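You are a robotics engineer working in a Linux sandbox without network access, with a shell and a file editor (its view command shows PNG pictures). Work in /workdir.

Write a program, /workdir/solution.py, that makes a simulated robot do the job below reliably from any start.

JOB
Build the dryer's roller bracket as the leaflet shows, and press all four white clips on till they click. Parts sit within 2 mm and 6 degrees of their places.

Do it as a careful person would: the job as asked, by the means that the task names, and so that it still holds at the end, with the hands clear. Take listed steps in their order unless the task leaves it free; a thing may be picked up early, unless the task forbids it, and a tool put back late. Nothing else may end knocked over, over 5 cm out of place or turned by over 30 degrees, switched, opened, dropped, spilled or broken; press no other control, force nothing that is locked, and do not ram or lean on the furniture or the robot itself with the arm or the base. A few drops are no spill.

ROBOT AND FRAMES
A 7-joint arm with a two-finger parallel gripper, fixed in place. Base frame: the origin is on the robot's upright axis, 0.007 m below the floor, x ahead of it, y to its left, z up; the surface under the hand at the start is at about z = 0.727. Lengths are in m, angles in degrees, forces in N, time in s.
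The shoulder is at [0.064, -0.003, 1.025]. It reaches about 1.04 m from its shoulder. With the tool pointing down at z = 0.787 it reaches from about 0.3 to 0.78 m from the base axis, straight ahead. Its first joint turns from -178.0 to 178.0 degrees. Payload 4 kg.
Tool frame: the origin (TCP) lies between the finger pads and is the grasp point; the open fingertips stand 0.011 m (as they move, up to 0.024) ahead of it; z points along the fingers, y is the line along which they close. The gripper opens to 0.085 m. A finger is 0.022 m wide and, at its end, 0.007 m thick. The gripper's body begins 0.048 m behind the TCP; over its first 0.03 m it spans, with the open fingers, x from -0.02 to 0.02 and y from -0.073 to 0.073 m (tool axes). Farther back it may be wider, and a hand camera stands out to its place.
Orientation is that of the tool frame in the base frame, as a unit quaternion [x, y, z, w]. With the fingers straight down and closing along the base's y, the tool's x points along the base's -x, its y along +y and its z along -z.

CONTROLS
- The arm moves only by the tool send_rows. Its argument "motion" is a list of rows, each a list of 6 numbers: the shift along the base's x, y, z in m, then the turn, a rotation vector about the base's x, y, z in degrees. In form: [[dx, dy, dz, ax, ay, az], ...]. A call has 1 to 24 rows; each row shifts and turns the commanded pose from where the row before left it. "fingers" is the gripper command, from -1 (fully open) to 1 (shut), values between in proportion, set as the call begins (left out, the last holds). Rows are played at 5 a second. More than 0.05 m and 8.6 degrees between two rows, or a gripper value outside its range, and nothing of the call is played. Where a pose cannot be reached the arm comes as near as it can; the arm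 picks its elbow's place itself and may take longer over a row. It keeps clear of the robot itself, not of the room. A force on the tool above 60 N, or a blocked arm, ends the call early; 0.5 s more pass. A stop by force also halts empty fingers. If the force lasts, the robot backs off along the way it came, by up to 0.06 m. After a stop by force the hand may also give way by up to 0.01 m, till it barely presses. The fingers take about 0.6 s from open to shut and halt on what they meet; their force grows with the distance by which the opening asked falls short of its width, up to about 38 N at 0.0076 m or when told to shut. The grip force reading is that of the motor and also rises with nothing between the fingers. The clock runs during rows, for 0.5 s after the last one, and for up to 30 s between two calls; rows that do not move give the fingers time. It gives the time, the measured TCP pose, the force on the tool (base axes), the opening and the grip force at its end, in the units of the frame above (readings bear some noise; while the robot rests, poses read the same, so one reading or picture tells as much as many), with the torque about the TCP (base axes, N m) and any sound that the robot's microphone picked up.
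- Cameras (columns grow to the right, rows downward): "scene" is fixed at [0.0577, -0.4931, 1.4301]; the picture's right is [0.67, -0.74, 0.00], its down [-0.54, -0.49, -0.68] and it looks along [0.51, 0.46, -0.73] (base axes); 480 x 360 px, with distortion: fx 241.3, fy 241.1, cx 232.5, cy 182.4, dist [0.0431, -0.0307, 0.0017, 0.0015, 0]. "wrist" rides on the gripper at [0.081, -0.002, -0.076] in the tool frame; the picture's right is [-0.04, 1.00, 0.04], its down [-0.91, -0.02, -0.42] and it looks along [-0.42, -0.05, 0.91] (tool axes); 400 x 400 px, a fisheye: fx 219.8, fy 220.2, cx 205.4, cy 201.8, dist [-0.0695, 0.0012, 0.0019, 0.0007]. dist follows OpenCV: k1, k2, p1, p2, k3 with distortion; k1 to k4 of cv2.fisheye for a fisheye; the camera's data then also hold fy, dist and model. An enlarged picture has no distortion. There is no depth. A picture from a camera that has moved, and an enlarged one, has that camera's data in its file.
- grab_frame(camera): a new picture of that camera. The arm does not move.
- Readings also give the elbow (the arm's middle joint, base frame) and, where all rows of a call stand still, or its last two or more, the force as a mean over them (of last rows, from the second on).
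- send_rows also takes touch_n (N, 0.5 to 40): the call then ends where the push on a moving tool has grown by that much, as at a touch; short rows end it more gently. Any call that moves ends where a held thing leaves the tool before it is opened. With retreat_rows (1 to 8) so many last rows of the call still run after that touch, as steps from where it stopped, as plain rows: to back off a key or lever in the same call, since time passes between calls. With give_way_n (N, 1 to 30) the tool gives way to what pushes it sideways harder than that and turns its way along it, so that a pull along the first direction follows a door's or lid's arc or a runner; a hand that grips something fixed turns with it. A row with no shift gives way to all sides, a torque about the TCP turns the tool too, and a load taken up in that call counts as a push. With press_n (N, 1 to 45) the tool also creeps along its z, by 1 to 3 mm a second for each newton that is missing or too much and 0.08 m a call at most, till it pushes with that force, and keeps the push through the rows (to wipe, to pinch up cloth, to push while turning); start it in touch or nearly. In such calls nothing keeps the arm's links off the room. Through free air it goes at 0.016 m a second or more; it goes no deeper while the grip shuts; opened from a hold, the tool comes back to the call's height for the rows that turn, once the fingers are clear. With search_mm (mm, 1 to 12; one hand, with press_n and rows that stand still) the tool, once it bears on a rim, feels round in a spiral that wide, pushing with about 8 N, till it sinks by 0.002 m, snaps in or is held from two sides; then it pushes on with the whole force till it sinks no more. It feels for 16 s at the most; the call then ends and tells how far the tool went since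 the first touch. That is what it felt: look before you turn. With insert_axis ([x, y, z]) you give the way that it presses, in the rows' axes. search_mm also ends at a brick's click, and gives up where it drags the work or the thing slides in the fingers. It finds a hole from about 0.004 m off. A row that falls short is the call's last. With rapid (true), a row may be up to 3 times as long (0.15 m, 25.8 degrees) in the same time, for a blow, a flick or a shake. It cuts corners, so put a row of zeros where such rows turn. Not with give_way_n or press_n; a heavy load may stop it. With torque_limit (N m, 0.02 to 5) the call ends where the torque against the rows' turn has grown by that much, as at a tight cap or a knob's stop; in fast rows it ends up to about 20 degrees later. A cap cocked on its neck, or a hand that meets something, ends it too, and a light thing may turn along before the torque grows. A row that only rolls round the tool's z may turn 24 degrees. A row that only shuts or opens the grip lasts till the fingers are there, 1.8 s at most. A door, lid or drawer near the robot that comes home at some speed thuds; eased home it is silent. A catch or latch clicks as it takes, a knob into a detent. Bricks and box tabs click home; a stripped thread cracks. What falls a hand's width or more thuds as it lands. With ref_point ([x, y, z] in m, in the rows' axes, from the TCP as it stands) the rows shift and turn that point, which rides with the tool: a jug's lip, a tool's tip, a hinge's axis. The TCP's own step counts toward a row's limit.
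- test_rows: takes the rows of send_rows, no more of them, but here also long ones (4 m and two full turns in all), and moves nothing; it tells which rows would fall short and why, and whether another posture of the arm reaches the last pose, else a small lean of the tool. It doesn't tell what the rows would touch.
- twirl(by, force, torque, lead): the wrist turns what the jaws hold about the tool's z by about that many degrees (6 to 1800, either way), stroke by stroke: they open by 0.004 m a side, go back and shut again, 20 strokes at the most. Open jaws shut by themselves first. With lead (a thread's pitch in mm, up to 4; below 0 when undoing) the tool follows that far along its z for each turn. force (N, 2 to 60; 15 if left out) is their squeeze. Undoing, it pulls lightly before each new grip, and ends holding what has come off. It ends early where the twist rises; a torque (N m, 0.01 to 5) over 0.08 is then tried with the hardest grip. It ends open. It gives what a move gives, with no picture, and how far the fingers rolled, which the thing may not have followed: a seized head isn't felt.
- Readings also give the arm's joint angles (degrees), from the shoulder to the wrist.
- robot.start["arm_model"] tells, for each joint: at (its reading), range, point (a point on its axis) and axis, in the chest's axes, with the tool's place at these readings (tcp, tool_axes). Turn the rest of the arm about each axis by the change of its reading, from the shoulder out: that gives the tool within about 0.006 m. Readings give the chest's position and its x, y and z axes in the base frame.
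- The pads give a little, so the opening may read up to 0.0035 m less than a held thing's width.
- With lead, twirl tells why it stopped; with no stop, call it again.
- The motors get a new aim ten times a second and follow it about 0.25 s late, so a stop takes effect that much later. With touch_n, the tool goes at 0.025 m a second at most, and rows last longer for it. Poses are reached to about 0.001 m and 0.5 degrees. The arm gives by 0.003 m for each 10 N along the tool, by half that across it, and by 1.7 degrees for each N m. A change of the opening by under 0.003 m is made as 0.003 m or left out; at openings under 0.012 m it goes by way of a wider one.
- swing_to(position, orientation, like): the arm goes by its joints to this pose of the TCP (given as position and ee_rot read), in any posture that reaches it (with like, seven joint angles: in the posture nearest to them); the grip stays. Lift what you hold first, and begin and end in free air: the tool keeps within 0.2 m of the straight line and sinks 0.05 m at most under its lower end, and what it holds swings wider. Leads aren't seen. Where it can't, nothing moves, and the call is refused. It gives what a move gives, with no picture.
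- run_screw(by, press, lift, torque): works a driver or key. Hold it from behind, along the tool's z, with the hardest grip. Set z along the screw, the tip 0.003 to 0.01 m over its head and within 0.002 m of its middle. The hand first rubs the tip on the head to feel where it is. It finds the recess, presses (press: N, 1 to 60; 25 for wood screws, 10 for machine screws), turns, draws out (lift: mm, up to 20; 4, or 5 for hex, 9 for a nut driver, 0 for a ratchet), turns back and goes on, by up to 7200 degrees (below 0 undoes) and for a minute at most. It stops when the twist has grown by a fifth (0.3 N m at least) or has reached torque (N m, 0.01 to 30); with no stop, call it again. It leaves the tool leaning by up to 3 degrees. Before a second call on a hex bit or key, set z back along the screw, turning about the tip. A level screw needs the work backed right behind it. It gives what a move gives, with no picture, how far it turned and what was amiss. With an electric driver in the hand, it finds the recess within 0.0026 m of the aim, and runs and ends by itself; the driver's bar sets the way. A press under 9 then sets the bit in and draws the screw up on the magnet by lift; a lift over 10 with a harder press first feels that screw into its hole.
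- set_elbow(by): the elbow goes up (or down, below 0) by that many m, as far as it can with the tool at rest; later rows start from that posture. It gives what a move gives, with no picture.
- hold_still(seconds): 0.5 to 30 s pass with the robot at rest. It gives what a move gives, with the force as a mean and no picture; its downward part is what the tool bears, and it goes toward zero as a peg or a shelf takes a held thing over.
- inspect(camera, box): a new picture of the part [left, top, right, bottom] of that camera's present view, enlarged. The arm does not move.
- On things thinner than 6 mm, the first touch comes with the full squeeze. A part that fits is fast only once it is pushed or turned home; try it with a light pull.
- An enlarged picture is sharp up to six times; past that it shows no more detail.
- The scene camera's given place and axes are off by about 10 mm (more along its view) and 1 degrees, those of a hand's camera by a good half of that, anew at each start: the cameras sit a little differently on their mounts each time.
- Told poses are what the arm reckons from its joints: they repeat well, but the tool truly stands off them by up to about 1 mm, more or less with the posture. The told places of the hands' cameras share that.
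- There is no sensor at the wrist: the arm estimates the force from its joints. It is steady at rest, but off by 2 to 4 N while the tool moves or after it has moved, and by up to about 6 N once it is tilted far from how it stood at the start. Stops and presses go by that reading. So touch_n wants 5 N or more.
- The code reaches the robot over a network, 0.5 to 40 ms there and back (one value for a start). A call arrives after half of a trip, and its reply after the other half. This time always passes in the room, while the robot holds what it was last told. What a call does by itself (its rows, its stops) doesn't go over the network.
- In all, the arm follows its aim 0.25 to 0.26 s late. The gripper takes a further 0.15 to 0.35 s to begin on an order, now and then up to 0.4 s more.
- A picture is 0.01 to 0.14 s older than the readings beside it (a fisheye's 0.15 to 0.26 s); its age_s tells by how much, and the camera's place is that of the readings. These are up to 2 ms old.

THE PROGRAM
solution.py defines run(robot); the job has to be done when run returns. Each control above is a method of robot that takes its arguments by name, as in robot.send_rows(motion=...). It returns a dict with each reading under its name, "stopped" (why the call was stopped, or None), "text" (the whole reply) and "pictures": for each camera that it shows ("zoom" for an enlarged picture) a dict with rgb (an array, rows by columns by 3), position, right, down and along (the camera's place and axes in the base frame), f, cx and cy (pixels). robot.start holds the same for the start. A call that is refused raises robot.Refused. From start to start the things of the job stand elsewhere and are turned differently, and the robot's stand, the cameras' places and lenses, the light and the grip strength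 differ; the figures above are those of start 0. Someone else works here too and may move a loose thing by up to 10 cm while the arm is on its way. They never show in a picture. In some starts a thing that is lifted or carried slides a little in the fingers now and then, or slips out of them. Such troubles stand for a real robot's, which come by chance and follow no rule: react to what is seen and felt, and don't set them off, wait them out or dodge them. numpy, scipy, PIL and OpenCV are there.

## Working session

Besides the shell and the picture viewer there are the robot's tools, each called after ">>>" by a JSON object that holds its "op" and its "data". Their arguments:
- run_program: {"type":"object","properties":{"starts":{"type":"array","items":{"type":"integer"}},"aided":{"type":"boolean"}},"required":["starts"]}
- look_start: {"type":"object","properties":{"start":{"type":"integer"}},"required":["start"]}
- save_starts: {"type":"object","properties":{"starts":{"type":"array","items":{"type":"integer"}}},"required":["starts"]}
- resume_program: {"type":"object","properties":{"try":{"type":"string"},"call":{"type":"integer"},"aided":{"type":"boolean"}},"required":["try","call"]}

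Start 0 reads:
time: 0.0
position: [0.335, 0.3599, 0.9903]
ee_rot: [0.0, 1.0, 0.0, 0.0]
ft_force: [0.0, 0.0, 0.0]
wrist_torque: [0.0, 0.0, 0.0]
opening: 0.0851
gripper_force: 0.0
joint angles: [50.5, 22.5, -2.9, 88.8, 1.2, 68.7, 126.4]
elbow: [0.166, 0.12, 1.414]
chest position: [0.0, -0.0, 1.025]
chest axes: [[1.0, -0.0004, 0.0], [0.0004, 1.0, 0.0], [0.0, 0.0, 1.0]]
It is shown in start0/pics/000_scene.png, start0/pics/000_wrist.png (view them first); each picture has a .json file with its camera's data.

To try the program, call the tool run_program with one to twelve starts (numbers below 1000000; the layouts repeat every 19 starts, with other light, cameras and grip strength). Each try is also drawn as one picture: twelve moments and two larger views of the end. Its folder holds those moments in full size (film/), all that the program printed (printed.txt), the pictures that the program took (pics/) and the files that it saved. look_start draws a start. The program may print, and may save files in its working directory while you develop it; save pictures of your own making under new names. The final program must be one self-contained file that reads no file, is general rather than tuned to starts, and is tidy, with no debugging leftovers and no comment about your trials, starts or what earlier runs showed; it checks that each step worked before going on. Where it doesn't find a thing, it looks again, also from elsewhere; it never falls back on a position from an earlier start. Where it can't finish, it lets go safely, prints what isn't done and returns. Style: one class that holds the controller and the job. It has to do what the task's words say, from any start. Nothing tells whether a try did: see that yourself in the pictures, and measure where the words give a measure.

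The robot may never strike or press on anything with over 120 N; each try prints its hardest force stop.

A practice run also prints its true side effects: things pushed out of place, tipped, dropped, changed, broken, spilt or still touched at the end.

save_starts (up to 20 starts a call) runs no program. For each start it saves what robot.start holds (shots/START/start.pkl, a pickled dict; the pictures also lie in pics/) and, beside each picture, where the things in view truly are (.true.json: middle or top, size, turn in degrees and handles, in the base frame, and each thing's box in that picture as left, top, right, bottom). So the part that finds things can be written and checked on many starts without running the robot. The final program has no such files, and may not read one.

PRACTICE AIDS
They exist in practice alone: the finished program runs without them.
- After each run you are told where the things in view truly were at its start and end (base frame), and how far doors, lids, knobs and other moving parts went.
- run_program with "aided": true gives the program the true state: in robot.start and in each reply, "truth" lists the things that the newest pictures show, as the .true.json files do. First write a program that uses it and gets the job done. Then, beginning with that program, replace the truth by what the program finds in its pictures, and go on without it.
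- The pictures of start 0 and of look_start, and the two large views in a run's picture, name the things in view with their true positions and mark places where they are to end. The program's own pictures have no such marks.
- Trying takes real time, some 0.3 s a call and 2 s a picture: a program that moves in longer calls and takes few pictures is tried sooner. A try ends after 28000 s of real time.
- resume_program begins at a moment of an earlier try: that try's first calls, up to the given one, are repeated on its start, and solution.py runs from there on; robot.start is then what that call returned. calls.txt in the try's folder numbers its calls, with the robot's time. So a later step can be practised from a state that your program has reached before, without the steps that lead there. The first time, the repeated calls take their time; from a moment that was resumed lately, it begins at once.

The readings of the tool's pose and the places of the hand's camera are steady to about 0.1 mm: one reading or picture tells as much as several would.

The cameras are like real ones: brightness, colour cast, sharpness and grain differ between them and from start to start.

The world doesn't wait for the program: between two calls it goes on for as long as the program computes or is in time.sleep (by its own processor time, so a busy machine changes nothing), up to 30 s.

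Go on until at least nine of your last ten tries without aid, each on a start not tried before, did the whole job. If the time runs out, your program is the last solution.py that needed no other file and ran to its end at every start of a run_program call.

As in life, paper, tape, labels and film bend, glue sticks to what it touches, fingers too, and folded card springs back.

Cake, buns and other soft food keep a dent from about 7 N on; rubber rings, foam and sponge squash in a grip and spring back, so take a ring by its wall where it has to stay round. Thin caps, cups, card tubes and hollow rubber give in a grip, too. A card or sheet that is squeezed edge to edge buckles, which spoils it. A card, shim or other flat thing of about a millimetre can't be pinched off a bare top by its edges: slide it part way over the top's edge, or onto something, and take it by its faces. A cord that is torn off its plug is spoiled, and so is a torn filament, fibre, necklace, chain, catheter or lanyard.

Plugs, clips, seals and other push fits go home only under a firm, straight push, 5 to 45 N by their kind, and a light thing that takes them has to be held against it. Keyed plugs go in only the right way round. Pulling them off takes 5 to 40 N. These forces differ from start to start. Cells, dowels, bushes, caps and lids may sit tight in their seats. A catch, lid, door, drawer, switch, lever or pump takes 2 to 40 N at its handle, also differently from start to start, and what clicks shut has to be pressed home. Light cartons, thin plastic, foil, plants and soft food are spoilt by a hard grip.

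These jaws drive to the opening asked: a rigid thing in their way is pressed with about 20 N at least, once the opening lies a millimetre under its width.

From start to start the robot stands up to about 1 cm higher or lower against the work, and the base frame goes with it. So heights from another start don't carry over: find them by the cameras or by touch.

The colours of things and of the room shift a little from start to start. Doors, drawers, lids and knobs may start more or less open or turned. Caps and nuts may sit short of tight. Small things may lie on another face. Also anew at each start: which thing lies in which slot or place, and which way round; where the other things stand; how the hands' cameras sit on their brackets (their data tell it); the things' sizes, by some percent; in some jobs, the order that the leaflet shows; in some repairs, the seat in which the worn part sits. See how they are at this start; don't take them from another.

```bash
cd /workdir; ls -laR . | head -50; cat start0/pics/*.json; nproc; free -g
```

```text
.:
total 16
drwxr-xr-x  4 agent agent 4096 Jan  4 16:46 .
drwxr-xr-x 22 root  root  4096 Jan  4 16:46 ..
drwxr-xr-x  2 agent agent 4096 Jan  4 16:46 pics
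drwxr-xr-x  3 agent agent 4096 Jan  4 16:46 start0

./pics:
total 8
drwxr-xr-x 2 agent agent 4096 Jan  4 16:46 .
drwxr-xr-x 4 agent agent 4096 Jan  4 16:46 ..

./start0:
total 12
drwxr-xr-x 3 agent agent 4096 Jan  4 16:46 .
drwxr-xr-x 4 agent agent 4096 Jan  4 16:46 ..
drwxr-xr-x 2 agent agent 4096 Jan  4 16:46 pics

./start0/pics:
total 512
drwxr-xr-x 2 agent agent   4096 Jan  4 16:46 .
drwxr-xr-x 3 agent agent   4096 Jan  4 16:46 ..
-rw-r--r-- 1 agent agent    276 Jan  1  1970 000_scene.json
-rw-r--r-- 1 agent agent 268488 Jan  1  1970 000_scene.png
-rw-r--r-- 1 agent agent    275 Jan  1  1970 000_wrist.json
-rw-r--r-- 1 agent agent 234994 Jan  1  1970 000_wrist.png
{"position": [0.0577, -0.4931, 1.4301], "right": [0.6713, -0.7412, 0.0], "down": [-0.5419, -0.4908, -0.6822], "along": [0.5057, 0.458, -0.7311], "f": 241.3, "cx": 232.5, "cy": 182.4, "fy": 241.1, "dist": [0.0431, -0.0307, 0.0017, 0.0015, 0], "model": "radial", "age_s": 0.018}{"position": [0.2537, 0.3585, 1.0654], "right": [0.0396, 0.9985, -0.038], "down": [0.9061, -0.0197, 0.4225], "along": [0.4212, -0.0512, -0.9055], "f": 219.8, "cx": 205.4, "cy": 201.8, "fy": 220.2, "dist": [-0.0695, 0.0012, 0.0019, 0.0007], "model": "fisheye", "age_s": 0.204}2
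               total        used        free      shared  buff/cache   available
Mem:               3           0           3           0           0           3
Swap:              0           0           0
```

View /workdir/start0/pics/000_scene.png

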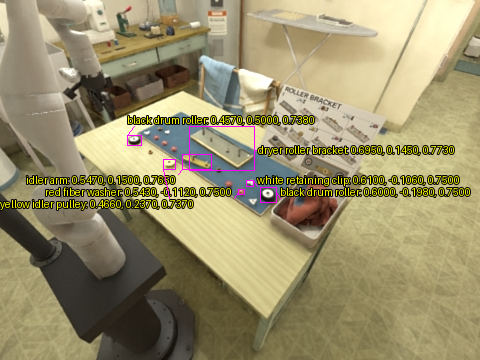

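View /workdir/start0/pics/000_wrist.png

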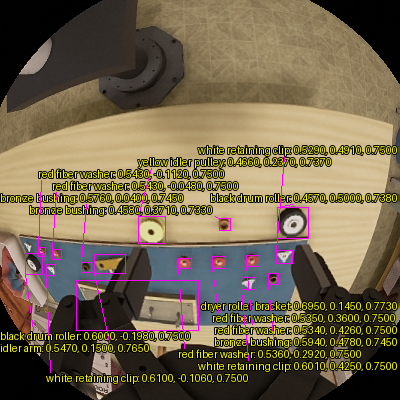

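>>> {"op": "save_starts", "data": {"starts": [0,1,2,3,4,5,6,7,8,9,10,11,12,13,14,15,16,17,18]}}

```text
shots/0: start.pkl, pics/000_scene.true.json, pics/000_wrist.true.json
shots/1: start.pkl, pics/000_scene.true.json, pics/000_wrist.true.json
shots/2: start.pkl, pics/000_scene.true.json, pics/000_wrist.true.json
shots/3: start.pkl, pics/000_scene.true.json, pics/000_wrist.true.json
shots/4: start.pkl, pics/000_scene.true.json, pics/000_wrist.true.json
shots/5: start.pkl, pics/000_scene.true.json, pics/000_wrist.true.json
shots/6: start.pkl, pics/000_scene.true.json, pics/000_wrist.true.json
shots/7: start.pkl, pics/000_scene.true.json, pics/000_wrist.true.json
shots/8: start.pkl, pics/000_scene.true.json, pics/000_wrist.true.json
shots/9: start.pkl, pics/000_scene.true.json, pics/000_wrist.true.json
shots/10: start.pkl, pics/000_scene.true.json, pics/000_wrist.true.json
shots/11: start.pkl, pics/000_scene.true.json, pics/000_wrist.true.json
shots/12: start.pkl, pics/000_scene.true.json, pics/000_wrist.true.json
shots/13: start.pkl, pics/000_scene.true.json, pics/000_wrist.true.json
shots/14: start.pkl, pics/000_scene.true.json, pics/000_wrist.true.json
shots/15: start.pkl, pics/000_scene.true.json, pics/000_wrist.true.json
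shots/16: start.pkl, pics/000_scene.true.json, pics/000_wrist.true.json
shots/17: start.pkl, pics/000_scene.true.json, pics/000_wrist.true.json
shots/18: start.pkl, pics/000_scene.true.json, pics/000_wrist.true.json
```

```bash
cd /workdir; ls -R shots | head -30; cat shots/0/pics/*.true.json shots/0/*.true.json; python3 -c "
import pickle,sys,cv2,scipy,numpy
print(sys.version,cv2.__version__,scipy.__version__,numpy.__version__)
d=pickle.load(open('shots/0/start.pkl','rb'))
for k,v in d.items():
    if k!='pictures': print(k,v)
for k,v in d['pictures'].items(): print(k,{a:(b if a!='rgb' else b.shape) for a,b in v.items()})
"; pip list 2>/dev/null
```

```text
shots:
0
1
10
11
12
13
14
15
16
17
18
2
3
4
5
6
7
8
9

shots/0:
pics
start.pkl

shots/0/pics:
000_scene.json
000_scene.png
000_scene.true.json
000_wrist.json
{"time_s": 0.0, "things": [{"name": "dryer roller bracket", "centre": [0.695, 0.145, 0.773], "size": [0.322, 0.107, 0.068], "yaw": -92.0, "tilt": 0, "foot_top_z": [0.739, 0.807], "box": [189, 126, 254, 170]}, {"name": "bronze bushing", "centre": [0.458, 0.371, 0.733], "size": [0.021, 0.021, 0.012], "yaw": -18.0, "tilt": 0, "foot_top_z": [0.727, 0.739]}, {"name": "red fiber washer", "centre": [0.535, 0.36, 0.75], "size": [0.026, 0.026, 0.002], "yaw": 86.0, "tilt": 0, "foot_top_z": [0.749, 0.751]}, {"name": "black drum roller", "centre": [0.457, 0.5, 0.738], "size": [0.057, 0.057, 0.021], "yaw": -71.0, "tilt": 0, "foot_top_z": [0.727, 0.749], "box": [127, 135, 141, 145]}, {"name": "red fiber washer", "centre": [0.534, 0.426, 0.75], "size": [0.026, 0.026, 0.002], "yaw": -88.0, "tilt": 0, "foot_top_z": [0.749, 0.751]}, {"name": "bronze bushing", "centre": [0.576, 0.04, 0.745], "size": [0.021, 0.021, 0.012], "yaw": -29.0, "tilt": 0, "foot_top_z": [0.739, 0.751]}, {"name":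 "red fiber washer", "centre": [0.543, -0.048, 0.75], "size": [0.026, 0.026, 0.002], "yaw": 85.0, "tilt": 0, "foot_top_z": [0.749, 0.751]}, {"name": "black drum roller", "centre": [0.6, -0.198, 0.75], "size": [0.057, 0.057, 0.021], "yaw": -72.0, "tilt": 0, "foot_top_z": [0.739, 0.761], "box": [260, 187, 276, 202]}, {"name": "red fiber washer", "centre": [0.543, -0.112, 0.75], "size": [0.026, 0.026, 0.002], "yaw": 94.0, "tilt": 0, "foot_top_z": [0.749, 0.751], "box": [238, 189, 244, 194]}, {"name": "bronze bushing", "centre": [0.594, 0.478, 0.745], "size": [0.021, 0.021, 0.012], "yaw": 43.0, "tilt": 0, "foot_top_z": [0.739, 0.751]}, {"name": "idler arm", "centre": [0.547, 0.15, 0.765], "size": [0.137, 0.027, 0.035], "yaw": 103.0, "tilt": 0, "foot_top_z": [0.747, 0.782], "box": [182, 154, 211, 169]}, {"name": "red fiber washer", "centre": [0.536, 0.292, 0.75], "size": [0.026, 0.026, 0.002], "yaw": -72.0, "tilt": 0, "foot_top_z": [0.749, 0.751]}, {"name": "yellow idler pulley", "centre": [0.466, 0.237, 0.737], "size": [0.048, 0.048, 0.02], "yaw": 70.0, "tilt": 0, "foot_top_z": [0.727, 0.747], "box": [163, 159, 175, 169]}, {"name": "white retaining clip", "centre": [0.601, 0.425, 0.75], "size": [0.031, 0.027, 0.006], "yaw": -73.0, "tilt": 0, "foot_top_z": [0.747, 0.753]}, {"name": "white retaining clip", "centre": [0.61, -0.106, 0.75], "size": [0.031, 0.027, 0.006], "yaw": -82.0, "tilt": 0, "foot_top_z": [0.747, 0.753], "box": [246, 180, 253, 186]}, {"name": "white retaining clip", "centre": [0.529, 0.491, 0.75], "size": [0.031, 0.027, 0.006], "yaw": -83.0, "tilt": 0, "foot_top_z": [0.747, 0.753]}]}{"time_s": 0.0, "things": [{"name": "dryer roller bracket", "centre": [0.695, 0.145, 0.773], "size": [0.322, 0.107, 0.068], "yaw": -92.0, "tilt": 0, "foot_top_z": [0.739, 0.807],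 "box": [76, 280, 198, 330]}, {"name": "bronze bushing", "centre": [0.458, 0.371, 0.733], "size": [0.021, 0.021, 0.012], "yaw": -18.0, "tilt": 0, "foot_top_z": [0.727, 0.739], "box": [219, 218, 230, 230]}, {"name": "red fiber washer", "centre": [0.535, 0.36, 0.75], "size": [0.026, 0.026, 0.002], "yaw": 86.0, "tilt": 0, "foot_top_z": [0.749, 0.751], "box": [212, 256, 225, 268]}, {"name": "black drum roller", "centre": [0.457, 0.5, 0.738], "size": [0.057, 0.057, 0.021], "yaw": -71.0, "tilt": 0, "foot_top_z": [0.727, 0.749], "box": [277, 207, 308, 238]}, {"name": "red fiber washer", "centre": [0.534, 0.426, 0.75], "size": [0.026, 0.026, 0.002], "yaw": -88.0, "tilt": 0, "foot_top_z": [0.749, 0.751], "box": [246, 255, 259, 266]}, {"name": "bronze bushing", "centre": [0.576, 0.04, 0.745], "size": [0.021, 0.021, 0.012], "yaw": -29.0, "tilt": 0, "foot_top_z": [0.739, 0.751], "box": [81, 262, 91, 272]}, {"name": "red fiber washer", "centre": [0.543, -0.048, 0.75], "size": [0.026, 0.026, 0.002], "yaw": 85.0, "tilt": 0, "foot_top_z": [0.749, 0.751], "box": [52, 249, 61, 259]}, {"name": "black drum roller", "centre": [0.6, -0.198, 0.75], "size": [0.057, 0.057, 0.021], "yaw": -72.0, "tilt": 0, "foot_top_z": [0.739, 0.761], "box": [25, 253, 42, 274]}, {"name": "red fiber washer", "centre": [0.543, -0.112, 0.75], "size": [0.026, 0.026, 0.002], "yaw": 94.0, "tilt": 0, "foot_top_z": [0.749, 0.751], "box": [38, 247, 45, 256]}, {"name": "bronze bushing", "centre": [0.594, 0.478, 0.745], "size": [0.021, 0.021, 0.012], "yaw": 43.0, "tilt": 0, "foot_top_z": [0.739, 0.751], "box": [268, 273, 278, 284]}, {"name": "idler arm", "centre": [0.547, 0.15, 0.765], "size": [0.137, 0.027, 0.035], "yaw": 103.0, "tilt": 0, "foot_top_z": [0.747, 0.782], "box": [94, 254, 125, 273]}, {"name": "red fiber washer",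 "centre": [0.536, 0.292, 0.75], "size": [0.026, 0.026, 0.002], "yaw": -72.0, "tilt": 0, "foot_top_z": [0.749, 0.751], "box": [178, 258, 191, 268]}, {"name": "yellow idler pulley", "centre": [0.466, 0.237, 0.737], "size": [0.048, 0.048, 0.02], "yaw": 70.0, "tilt": 0, "foot_top_z": [0.727, 0.747], "box": [138, 216, 165, 243]}, {"name": "white retaining clip", "centre": [0.601, 0.425, 0.75], "size": [0.031, 0.027, 0.006], "yaw": -73.0, "tilt": 0, "foot_top_z": [0.747, 0.753], "box": [241, 277, 255, 289]}, {"name": "white retaining clip", "centre": [0.61, -0.106, 0.75], "size": [0.031, 0.027, 0.006], "yaw": -82.0, "tilt": 0, "foot_top_z": [0.747, 0.753], "box": [46, 264, 55, 275]}, {"name": "white retaining clip", "centre": [0.529, 0.491, 0.75], "size": [0.031, 0.027, 0.006], "yaw": -83.0, "tilt": 0, "foot_top_z": [0.747, 0.753], "box": [276, 250, 292, 263]}]}3.13.15 (main, Aug  5 2026, 12:25:43) [GCC 15.3.0] 4.12.0 1.16.1 2.3.5
stopped None
text time: 0.0
position: [0.335, 0.3599, 0.9903]
ee_rot: [0.0, 1.0, 0.0, 0.0]
ft_force: [0.0, 0.0, 0.0]
wrist_torque: [0.0, 0.0, 0.0]
opening: 0.0851
gripper_force: 0.0
joint angles: [50.5, 22.5, -2.9, 88.8, 1.2, 68.7, 126.4]
elbow: [0.166, 0.12, 1.414]
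chest position: [0.0, -0.0, 1.025]
chest axes: [[1.0, -0.0004, 0.0], [0.0004, 1.0, 0.0], [0.0, 0.0, 1.0]]
time 0.0
position [0.335, 0.3599, 0.9903]
ee_rot [0.0, 1.0, 0.0, 0.0]
ft_force [0.0, 0.0, 0.0]
wrist_torque [0.0, 0.0, 0.0]
opening 0.0851
gripper_force 0.0
joint angles [50.5, 22.5, -2.9, 88.8, 1.2, 68.7, 126.4]
elbow [0.166, 0.12, 1.414]
chest position [0.0, -0.0, 1.025]
chest axes [[1.0, -0.0004, 0.0], [0.0004, 1.0, 0.0], [0.0, 0.0, 1.0]]
arm_model {'at': [50.53, 22.47, -2.85, 88.83, 1.2, 68.72, 126.43], 'range': [[-175.0, 175.0], [-126.0, 126.0], [-175.0, 175.0], [2.0, 145.0], [-175.0, 175.0], [-117.0, 117.0], [-175.0, 175.0]], 'point': [[0.06, 0.0, -0.1284], [0.0641, -0.0034, 0.0], [0.1202, 0.0546, 0.1944], [0.1662, 0.1205, 0.3889], [0.2764, 0.2806, 0.3134], [0.3348, 0.3601, 0.275], [0.3348, 0.3602, 0.1076]], 'axis': [[0.0, 0.0, 1.0], [-0.7719, 0.6357, 0.0], [-0.2429, -0.295, -0.9241], [-0.8002, 0.5994, 0.019], [-0.5532, -0.7499, 0.3628], [-0.8049, 0.5935, -0.0005], [-0.0004, 0.0003, 1.0]], 'slides': [False, False, False, False, False, False, False], 'tcp': [0.3348, 0.3602, -0.0345], 'tool_axes': [[-1.0, -0.0005, -0.0004], [-0.0005, 1.0, -0.0003], [0.0004, -0.0003, -1.0]]}
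scene {'position': array([ 0.0577, -0.4931,  1.4301]), 'right': array([ 0.6713, -0.7412,  0.    ]), 'down': array([-0.5419, -0.4908, -0.6822]), 'along': array([ 0.5057,  0.458 , -0.7311]), 'f': 241.3, 'cx': 232.5, 'cy': 182.4, 'fy': 241.1, 'dist': array([ 0.0431, -0.0307,  0.0017,  0.0015,  0.    ]), 'model': 'radial', 'age_s': 0.018, 'rgb': (360, 480, 3)}
wrist {'position': array([0.2537, 0.3585, 1.0654]), 'right': array([ 0.0396,  0.9985, -0.038 ]), 'down': array([ 0.9061, -0.0197,  0.4225]), 'along': array([ 0.4212, -0.0512, -0.9055]), 'f': 219.8, 'cx': 205.4, 'cy': 201.8, 'fy': 220.2, 'dist': array([-0.0695,  0.0012,  0.0019,  0.0007]), 'model': 'fisheye', 'age_s': 0.204, 'rgb': (400, 400, 3)}cat: 'shots/0/*.true.json': No such file or directory
```

```bash
cd /workdir; cat > lst.py <<'E'
import json,pickle,sys
for s in range(19):
    d=pickle.load(open(f'shots/{s}/start.pkl','rb'))
    print('==',s,d['position'],d['ee_rot'],d['chest position'],d['pictures']['scene']['position'],d['pictures']['scene']['along'],d['pictures']['scene']['f'],d['pictures']['wrist']['f'],d['joint angles'])
    t=json.load(open(f'shots/{s}/pics/000_scene.true.json'))['things']
    for x in sorted(t,key=lambda x:x['name']):
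        print('   ',x['name'][:18].ljust(18),x['centre'],x['size'],x['yaw'],x['tilt'],x['foot_top_z'], {k:v for k,v in x.items() if k not in('name','centre','size','yaw','tilt','foot_top_z','box')} or '')
E
python3 lst.py | head -104;  python3 lst.py | grep -E "==|bracket"
```

```text
== 0 [0.335, 0.3599, 0.9903] [0.0, 1.0, 0.0, 0.0] [0.0, -0.0, 1.025] [ 0.0577 -0.4931  1.4301] [ 0.5057  0.458  -0.7311] 241.3 219.8 [50.5, 22.5, -2.9, 88.8, 1.2, 68.7, 126.4]
    black drum roller  [0.457, 0.5, 0.738] [0.057, 0.057, 0.021] -71.0 0 [0.727, 0.749] 
    black drum roller  [0.6, -0.198, 0.75] [0.057, 0.057, 0.021] -72.0 0 [0.739, 0.761] 
    bronze bushing     [0.458, 0.371, 0.733] [0.021, 0.021, 0.012] -18.0 0 [0.727, 0.739] 
    bronze bushing     [0.576, 0.04, 0.745] [0.021, 0.021, 0.012] -29.0 0 [0.739, 0.751] 
    bronze bushing     [0.594, 0.478, 0.745] [0.021, 0.021, 0.012] 43.0 0 [0.739, 0.751] 
    dryer roller brack [0.695, 0.145, 0.773] [0.322, 0.107, 0.068] -92.0 0 [0.739, 0.807] 
    idler arm          [0.547, 0.15, 0.765] [0.137, 0.027, 0.035] 103.0 0 [0.747, 0.782] 
    red fiber washer   [0.535, 0.36, 0.75] [0.026, 0.026, 0.002] 86.0 0 [0.749, 0.751] 
    red fiber washer   [0.534, 0.426, 0.75] [0.026, 0.026, 0.002] -88.0 0 [0.749, 0.751] 
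    red fiber washer   [0.543, -0.048, 0.75] [0.026, 0.026, 0.002] 85.0 0 [0.749, 0.751] 
    red fiber washer   [0.543, -0.112, 0.75] [0.026, 0.026, 0.002] 94.0 0 [0.749, 0.751] 
    red fiber washer   [0.536, 0.292, 0.75] [0.026, 0.026, 0.002] -72.0 0 [0.749, 0.751] 
    white retaining cl [0.601, 0.425, 0.75] [0.031, 0.027, 0.006] -73.0 0 [0.747, 0.753] 
    white retaining cl [0.61, -0.106, 0.75] [0.031, 0.027, 0.006] -82.0 0 [0.747, 0.753] 
    white retaining cl [0.529, 0.491, 0.75] [0.031, 0.027, 0.006] -83.0 0 [0.747, 0.753] 
    yellow idler pulle [0.466, 0.237, 0.737] [0.048, 0.048, 0.02] 70.0 0 [0.727, 0.747] 
== 1 [0.4572, -0.0496, 1.0543] [0.0, 1.0, 0.0, 0.001] [-0.0, -0.0002, 1.0248] [ 0.2234 -0.4883  1.2623] [ 0.2227  0.7697 -0.5984] 245.4 227.7 [119.7, -44.0, 80.9, 91.8, 43.5, 94.9, 142.4]
    black drum roller  [0.427, 0.379, 0.728] [0.056, 0.056, 0.021] 46.0 0 [0.718, 0.739] 
    black drum roller  [0.623, -0.263, 0.74] [0.056, 0.056, 0.021] -174.0 0 [0.729, 0.751] 
    bronze bushing     [0.468, 0.211, 0.724] [0.02, 0.02, 0.012] 75.0 0 [0.718, 0.729] 
    bronze bushing     [0.588, 0.121, 0.735] [0.02, 0.02, 0.012] 101.0 0 [0.729, 0.741] 
    bronze bushing     [0.569, 0.23, 0.735] [0.02, 0.02, 0.012] -29.0 0 [0.729, 0.741] 
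    dryer roller brack [0.689, 0.116, 0.763] [0.318, 0.106, 0.067] -77.0 0 [0.729, 0.797] 
    idler arm          [0.56, 0.059, 0.755] [0.135, 0.027, 0.035] 103.0 0 [0.737, 0.772] 
    red fiber washer   [0.511, 0.274, 0.74] [0.026, 0.026, 0.002] 115.0 0 [0.739, 0.741] 
    red fiber washer   [0.504, 0.336, 0.74] [0.026, 0.026, 0.002] 116.0 0 [0.739, 0.741] 
    red fiber washer   [0.558, -0.129, 0.74] [0.026, 0.026, 0.002] -92.0 0 [0.739, 0.741] 
    red fiber washer   [0.566, -0.192, 0.74] [0.026, 0.026, 0.002] 101.0 0 [0.739, 0.741] 
    red fiber washer   [0.519, 0.207, 0.74] [0.026, 0.026, 0.002] 88.0 0 [0.739, 0.741] 
    white retaining cl [0.57, 0.342, 0.74] [0.031, 0.027, 0.006] -75.0 0 [0.737, 0.743] 
    white retaining cl [0.631, -0.18, 0.74] [0.031, 0.027, 0.006] -67.0 0 [0.737, 0.743] 
    white retaining cl [0.493, 0.399, 0.74] [0.031, 0.027, 0.006] -73.0 0 [0.737, 0.743] 
    yellow idler pulle [0.704, -0.18, 0.739] [0.047, 0.047, 0.019] -123.0 0 [0.729, 0.749] 
== 2 [0.509, -0.1892, 1.0265] [0.0, 1.0, 0.0, 0.0] [0.0001, 0.0, 1.0248] [0.2243 0.491  1.2559] [ 0.2849 -0.5964 -0.7505] 162.9 220.9 [2.3, 28.6, 41.7, 78.4, -18.8, 80.0, -140.9]
    black drum roller  [0.438, 0.503, 0.725] [0.055, 0.055, 0.021] 29.0 0 [0.714, 0.735] 
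    black drum roller  [0.587, -0.221, 0.736] [0.055, 0.055, 0.021] 106.0 0 [0.726, 0.746] 
    bronze bushing     [0.444, 0.285, 0.72] [0.02, 0.02, 0.011] -172.0 0 [0.714, 0.726] 
    bronze bushing     [0.419, 0.144, 0.72] [0.02, 0.02, 0.011] -104.0 0 [0.714, 0.726] 
    bronze bushing     [0.513, 0.241, 0.731] [0.02, 0.02, 0.011] -104.0 0 [0.726, 0.737] 
    dryer roller brack [0.66, 0.132, 0.759] [0.311, 0.104, 0.066] -107.0 0 [0.726, 0.791] 
    idler arm          [0.543, 0.121, 0.75] [0.132, 0.026, 0.034] 85.0 0 [0.733, 0.767] 
    red fiber washer   [0.529, 0.321, 0.736] [0.025, 0.025, 0.002] -95.0 0 [0.735, 0.737] 
    red fiber washer   [0.528, 0.384, 0.736] [0.025, 0.025, 0.002] 114.0 0 [0.735, 0.737] 
    red fiber washer   [0.537, -0.074, 0.736] [0.025, 0.025, 0.002] -85.0 0 [0.735, 0.737] 
    red fiber washer   [0.537, -0.135, 0.736] [0.025, 0.025, 0.002] 105.0 0 [0.735, 0.737] 
    red fiber washer   [0.531, 0.257, 0.736] [0.025, 0.025, 0.002] 68.0 0 [0.735, 0.737] 
    white retaining cl [0.593, 0.382, 0.736] [0.03, 0.026, 0.006] -87.0 0 [0.733, 0.739] 
    white retaining cl [0.603, -0.13, 0.736] [0.03, 0.026, 0.006] -62.0 0 [0.733, 0.739] 
    white retaining cl [0.523, 0.447, 0.736] [0.03, 0.026, 0.006] -67.0 0 [0.733, 0.739] 
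    yellow idler pulle [0.452, -0.012, 0.724] [0.046, 0.046, 0.019] 166.0 0 [0.714, 0.733] 
== 3 [0.4659, 0.0658, 1.0476] [0.0, 1.0, 0.0, 0.0] [-0.0001, -0.0001, 1.0248] [ 0.0592 -0.4919  1.2634] [ 0.6096  0.5363 -0.5837] 237.2 218.7 [-31.5, 25.0, -60.7, 87.8, 21.9, 80.1, 149.3]
    black drum roller  [0.384, 0.565, 0.729] [0.058, 0.058, 0.022] 4.0 0 [0.718, 0.74] 
    black drum roller  [0.617, -0.109, 0.741] [0.058, 0.058, 0.022] -36.0 0 [0.73, 0.752] 
    bronze bushing     [0.386, 0.39, 0.724] [0.021, 0.021, 0.012] -74.0 0 [0.718, 0.73] 
    bronze bushing     [0.479, -0.006, 0.73] [0.021, 0.021, 0.012] -75.0 43 [0.716, 0.743] 
    bronze bushing     [0.516, 0.646, 0.724] [0.021, 0.021, 0.012] 46.0 0 [0.718, 0.73] 
    dryer roller brack [0.676, 0.222, 0.765] [0.33, 0.11, 0.07] -96.0 0 [0.73, 0.8] 
    idler arm          [0.525, 0.228, 0.756] [0.14, 0.028, 0.036] -84.0 0 [0.738, 0.774] 
    red fiber washer   [0.478, 0.432, 0.741] [0.027, 0.027, 0.002] -99.0 0 [0.74, 0.743] 
    red fiber washer   [0.473, 0.497, 0.741] [0.027, 0.027, 0.002] -76.0 0 [0.74, 0.743] 
    red fiber washer   [0.521, 0.013, 0.741] [0.027, 0.027, 0.002] 71.0 0 [0.74, 0.743] 
    red fiber washer   [0.527, -0.05, 0.741] [0.027, 0.027, 0.002] 66.0 0 [0.74, 0.743] 
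    red fiber washer   [0.486, 0.361, 0.741] [0.027, 0.027, 0.002] -61.0 0 [0.74, 0.743] 
    white retaining cl [0.542, 0.5, 0.741] [0.032, 0.028, 0.006] -95.0 0 [0.738, 0.744] 
    white retaining cl [0.597, -0.04, 0.741] [0.032, 0.028, 0.006] -77.0 0 [0.738, 0.744] 
    white retaining cl [0.463, 0.562, 0.741] [0.032, 0.028, 0.006] -80.0 0 [0.738, 0.744] 
    yellow idler pulle [0.437, 0.254, 0.728] [0.049, 0.049, 0.02] 16.0 0 [0.718, 0.738] 
== 4 [0.4873, 0.1977, 0.9889] [0.0, 1.0, 0.0, 0.0] [-0.0, -0.0, 1.0248] [ 0.06   -0.64    1.4226] [ 0.6614  0.6578 -0.3605] 175.2 230.2 [0.7, 29.7, -38.3, 84.6, 18.8, 72.2, 138.9]
    black drum roller  [0.483, 0.181, 0.725] [0.057, 0.057, 0.022] 41.0 0 [0.714, 0.736] 
    black drum roller  [0.593, -0.293, 0.737] [0.057, 0.057, 0.022] -129.0 0 [0.726, 0.748] 
    bronze bushing     [0.37, 0.253, 0.72] [0.021, 0.021, 0.012] 36.0 0 [0.714, 0.726] 
    bronze bushing     [0.484, 0.032, 0.72] [0.021, 0.021, 0.012] 13.0 0 [0.714, 0.726] 
    bronze bushing     [0.433, 0.364, 0.72] [0.021, 0.021, 0.012] 23.0 0 [0.714, 0.726] 
    dryer roller brack [0.69, 0.02, 0.76] [0.323, 0.108, 0.068] -106.0 0 [0.726, 0.794] 
    idler arm          [0.561, 0.051, 0.752] [0.137, 0.027, 0.035] -90.0 0 [0.734, 0.769] 
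    red fiber washer   [0.555, 0.246, 0.737] [0.026, 0.026, 0.002] 104.0 0 [0.736, 0.738] 
    red fiber washer   [0.557, 0.309, 0.737] [0.026, 0.026, 0.002] -104.0 0 [0.736, 0.738] 
    red fiber washer   [0.542, -0.166, 0.737] [0.026, 0.026, 0.002] -62.0 0 [0.736, 0.738] 
    red fiber washer   [0.539, -0.23, 0.737] [0.026, 0.026, 0.002] 85.0 0 [0.736, 0.738] 
    red fiber washer   [0.553, 0.176, 0.737] [0.026, 0.026, 0.002] -94.0 0 [0.736, 0.738] 
    white retaining cl [0.623, 0.304, 0.737] [0.031, 0.027, 0.006] -74.0 0 [0.734, 0.74] 
    white retaining cl [0.607, -0.23, 0.737] [0.031, 0.027, 0.006] -105.0 0 [0.734, 0.74] 
    white retaining cl [0.555, 0.374, 0.737] [0.031, 0.027, 0.006] -104.0 0 [0.734, 0.74] 
    yellow idler pulle [0.462, -0.159, 0.724] [0.048, 0.048, 0.02] 79.0 0 [0.714, 0.734] 
== 5 [0.5162, -0.1699, 0.9899] [0.0, 1.0, 0.0, 0.001] [-0.0, -0.0, 1.0248] [0.3975 0.4929 1.4255] [-0.1668 -0.4699 -0.8668] 212.7 212.3 [5.1, 30.1, 41.6, 83.2, -20.3, 74.2, -141.8]
    black drum roller  [0.565, 0.521, 0.741] [0.058, 0.058, 0.022] 166.0 12 [0.724, 0.759] 
    black drum roller  [0.661, -0.208, 0.747] [0.058, 0.058, 0.022] -102.0 0 [0.737, 0.758] 
    bronze bushing     [0.668, 0.31, 0.742] [0.021, 0.021, 0.012] -163.0 0 [0.737, 0.748] 
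    bronze bushing     [0.547, -0.032, 0.736] [0.021, 0.021, 0.012] 32.0 41 [0.722, 0.75] 
    bronze bushing     [0.66, 0.26, 0.742] [0.021, 0.021, 0.012] 24.0 0 [0.737, 0.748] 
    dryer roller brack [0.765, 0.102, 0.771] [0.328, 0.109, 0.069] -102.0 0 [0.737, 0.806] 
    idler arm          [0.614, 0.119, 0.762] [0.139, 0.028, 0.036] 88.0 0 [0.744, 0.78] 
    red fiber washer   [0.616, 0.337, 0.748] [0.027, 0.027, 0.002] 85.0 0 [0.746, 0.749] 
    red fiber washer   [0.619, 0.402, 0.748] [0.027, 0.027, 0.002] 95.0 0 [0.746, 0.749] 
    red fiber washer   [0.59, -0.08, 0.748] [0.027, 0.027, 0.002] 100.0 0 [0.746, 0.749] 
    red fiber washer   [0.584, -0.145, 0.748] [0.027, 0.027, 0.002] -89.0 0 [0.746, 0.749] 
    red fiber washer   [0.61, 0.268, 0.748] [0.027, 0.027, 0.002] 107.0 0 [0.746, 0.749] 
    white retaining cl [0.688, 0.394, 0.747] [0.032, 0.028, 0.006] -107.0 0 [0.744, 0.75] 
    white retaining cl [0.652, -0.146, 0.747] [0.032, 0.028, 0.006] -98.0 0 [0.744, 0.75] 
    white retaining cl [0.621, 0.467, 0.747] [0.032, 0.028, 0.006] -127.0 0 [0.744, 0.75] 
    yellow idler pulle [0.524, 0.137, 0.735] [0.049, 0.049, 0.02] -27.0 0 [0.725, 0.744] 
== 6 [0.4777, -0.2601, 1.0669] [0.0, 1.0, 0.0, 0.0] [0.0002, 0.0, 1.0246] [0.2287 0.4909 1.2581] [ 0.5805 -0.6025 -0.5478] 182.1 220.4 [-12.7, 26.7, 32.9, 71.1, -14.1, 86.1, -136.4]
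    black drum roller  [0.617, 0.384, 0.735] [0.058, 0.058, 0.022] -101.0 0 [0.724, 0.746] 
== 0 [0.335, 0.3599, 0.9903] [0.0, 1.0, 0.0, 0.0] [0.0, -0.0, 1.025] [ 0.0577 -0.4931  1.4301] [ 0.5057  0.458  -0.7311] 241.3 219.8 [50.5, 22.5, -2.9, 88.8, 1.2, 68.7, 126.4]
== 1 [0.4572, -0.0496, 1.0543] [0.0, 1.0, 0.0, 0.001] [-0.0, -0.0002, 1.0248] [ 0.2234 -0.4883  1.2623] [ 0.2227  0.7697 -0.5984] 245.4 227.7 [119.7, -44.0, 80.9, 91.8, 43.5, 94.9, 142.4]
== 2 [0.509, -0.1892, 1.0265] [0.0, 1.0, 0.0, 0.0] [0.0001, 0.0, 1.0248] [0.2243 0.491  1.2559] [ 0.2849 -0.5964 -0.7505] 162.9 220.9 [2.3, 28.6, 41.7, 78.4, -18.8, 80.0, -140.9]
== 3 [0.4659, 0.0658, 1.0476] [0.0, 1.0, 0.0, 0.0] [-0.0001, -0.0001, 1.0248] [ 0.0592 -0.4919  1.2634] [ 0.6096  0.5363 -0.5837] 237.2 218.7 [-31.5, 25.0, -60.7, 87.8, 21.9, 80.1, 149.3]
== 4 [0.4873, 0.1977, 0.9889] [0.0, 1.0, 0.0, 0.0] [-0.0, -0.0, 1.0248] [ 0.06   -0.64    1.4226] [ 0.6614  0.6578 -0.3605] 175.2 230.2 [0.7, 29.7, -38.3, 84.6, 18.8, 72.2, 138.9]
== 5 [0.5162, -0.1699, 0.9899] [0.0, 1.0, 0.0, 0.001] [-0.0, -0.0, 1.0248] [0.3975 0.4929 1.4255] [-0.1668 -0.4699 -0.8668] 212.7 212.3 [5.1, 30.1, 41.6, 83.2, -20.3, 74.2, -141.8]
== 6 [0.4777, -0.2601, 1.0669] [0.0, 1.0, 0.0, 0.0] [0.0002, 0.0, 1.0246] [0.2287 0.4909 1.2581] [ 0.5805 -0.6025 -0.5478] 182.1 220.4 [-12.7, 26.7, 32.9, 71.1, -14.1, 86.1, -136.4]
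== 7 [0.4791, -0.1206, 1.0429] [0.0, 1.0, -0.001, 0.0] [0.0001, 0.0, 1.0248] [ 0.0606 -0.646   1.2693] [ 0.7022  0.2628 -0.6617] 176.1 218.2 [18.2, 22.2, 50.5, 86.6, -17.2, 79.3, -146.7]
== 8 [0.5412, 0.0471, 0.9973] [0.0, 1.0, 0.0, 0.0] [0.0001, -0.0001, 1.0247] [0.2257 0.6398 1.2678] [ 0.3761 -0.6747 -0.6351] 188.6 216.1 [-25.0, 35.8, -53.7, 80.6, 28.8, 78.0, 150.6]
== 9 [0.1521, -0.4828, 0.994] [0.0, 1.0, 0.0, 0.0] [0.0, -0.0001, 1.0247] [ 0.2207 -0.6435  1.2596] [ 0.0444  0.4297 -0.9019] 178.5 219.2 [-77.9, 27.1, 2.4, 80.6, -1.2, 72.4, -99.6]
== 10 [0.5044, 0.202, 0.9991] [0.0, 1.0, 0.0, 0.0] [-0.0, -0.0001, 1.0248] [ 0.2244 -0.4891  1.2693] [ 0.2938  0.7159 -0.6334] 226.9 210.6 [4.4, 30.3, -32.8, 79.8, 16.5, 74.7, 141.9]
== 11 [0.2614, 0.4146, 0.9795] [0.0, 1.0, 0.001, 0.0] [-0.0, 0.0, 1.0248] [ 0.0584 -0.4912  1.2666] [ 0.5581  0.5811 -0.5922] 193.4 218.4 [63.9, 23.9, 0.0, 88.7, 0.0, 67.4, 116.1]
== 12 [0.4617, -0.286, 1.0285] [-0.001, 1.0, 0.0, 0.001] [0.0, 0.0, 1.0248] [0.2296 0.4954 1.4281] [ 0.6378 -0.3027 -0.7083] 212.0 204.8 [-18.6, 27.2, 27.9, 76.5, -12.6, 79.2, -133.7]
== 13 [0.43, -0.1635, 1.0676] [0.0, 1.0, 0.0, 0.0] [0.0, -0.0001, 1.0249] [0.4006 0.6404 1.43  ] [ 0.0355 -0.6359 -0.771 ] 189.0 221.9 [-4.3, 13.3, 25.5, 88.2, -5.8, 79.7, -149.8]
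== 14 [0.474, -0.0049, 1.0611] [0.0, 1.0, -0.001, 0.001] [-0.0001, -0.0, 1.0249] [0.4017 0.6396 1.2531] [ 0.1118 -0.6875 -0.7175] 168.5 207.1 [127.7, -41.0, 86.4, 88.4, 41.1, 93.6, 140.6]
== 15 [0.4252, -0.1741, 1.0757] [0.0, 1.0, 0.0, 0.0] [-0.0001, 0.0001, 1.0248] [0.2217 0.6382 1.2671] [ 0.1131 -0.7866 -0.607 ] 219.3 235.8 [-1.1, 13.6, 32.0, 87.1, -7.2, 81.4, -146.6]
== 16 [0.4818, -0.2498, 1.0605] [0.0, 1.0, 0.001, 0.0] [0.0001, 0.0, 1.0247] [0.4054 0.6397 1.2641] [ 0.36   -0.6785 -0.6403] 185.6 205.5 [-9.9, 27.0, 35.2, 72.5, -15.2, 85.2, -136.5]
== 17 [0.3657, 0.3576, 0.9908] [0.0, 1.0, 0.0, 0.0] [-0.0, -0.0001, 1.0246] [ 0.0606 -0.4915  1.4285] [ 0.6993  0.5659 -0.4368] 209.4 208.1 [44.6, 24.9, -7.1, 85.2, 3.1, 70.1, 127.9]
== 18 [0.5397, -0.0013, 0.9746] [0.0, 1.0, 0.0, 0.0] [-0.0001, 0.0, 1.0249] [0.2316 0.4946 1.2637] [ 0.7674 -0.3587 -0.5315] 222.8 236.0 [-34.5, 40.2, -62.1, 83.9, 35.8, 77.3, 150.2]Traceback (most recent call last):
  File "/workdir/lst.py", line 7, in <module>
    print('   ',x['name'][:18].ljust(18),x['centre'],x['size'],x['yaw'],x['tilt'],x['foot_top_z'], {k:v for k,v in x.items() if k not in('name','centre','size','yaw','tilt','foot_top_z','box')} or '')
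    ~~~~~^^^^^^^^^^^^^^^^^^^^^^^^^^^^^^^^^^^^^^^^^^^^^^^^^^^^^^^^^^^^^^^^^^^^^^^^^^^^^^^^^^^^^^^^^^^^^^^^^^^^^^^^^^^^^^^^^^^^^^^^^^^^^^^^^^^^^^^^^^^^^^^^^^^^^^^^^^^^^^^^^^^^^^^^^^^^^^^^^^^^^^^^^^^^^^^
BrokenPipeError: [Errno 32] Broken pipe
```

```bash
cd /workdir; mkdir -p v; python3 -c "
import pickle,cv2,numpy as np
for cam in ['scene','wrist']:
  ims=[pickle.load(open(f'shots/{s}/start.pkl','rb'))['pictures'][cam]['rgb'] for s in range(12)]
  g=np.vstack([np.hstack(ims[i*4:i*4+4]) for i in range(3)])
  cv2.imwrite(f'v/{cam}.png',g[...,::-1])
"
```

```text
(no output)
```

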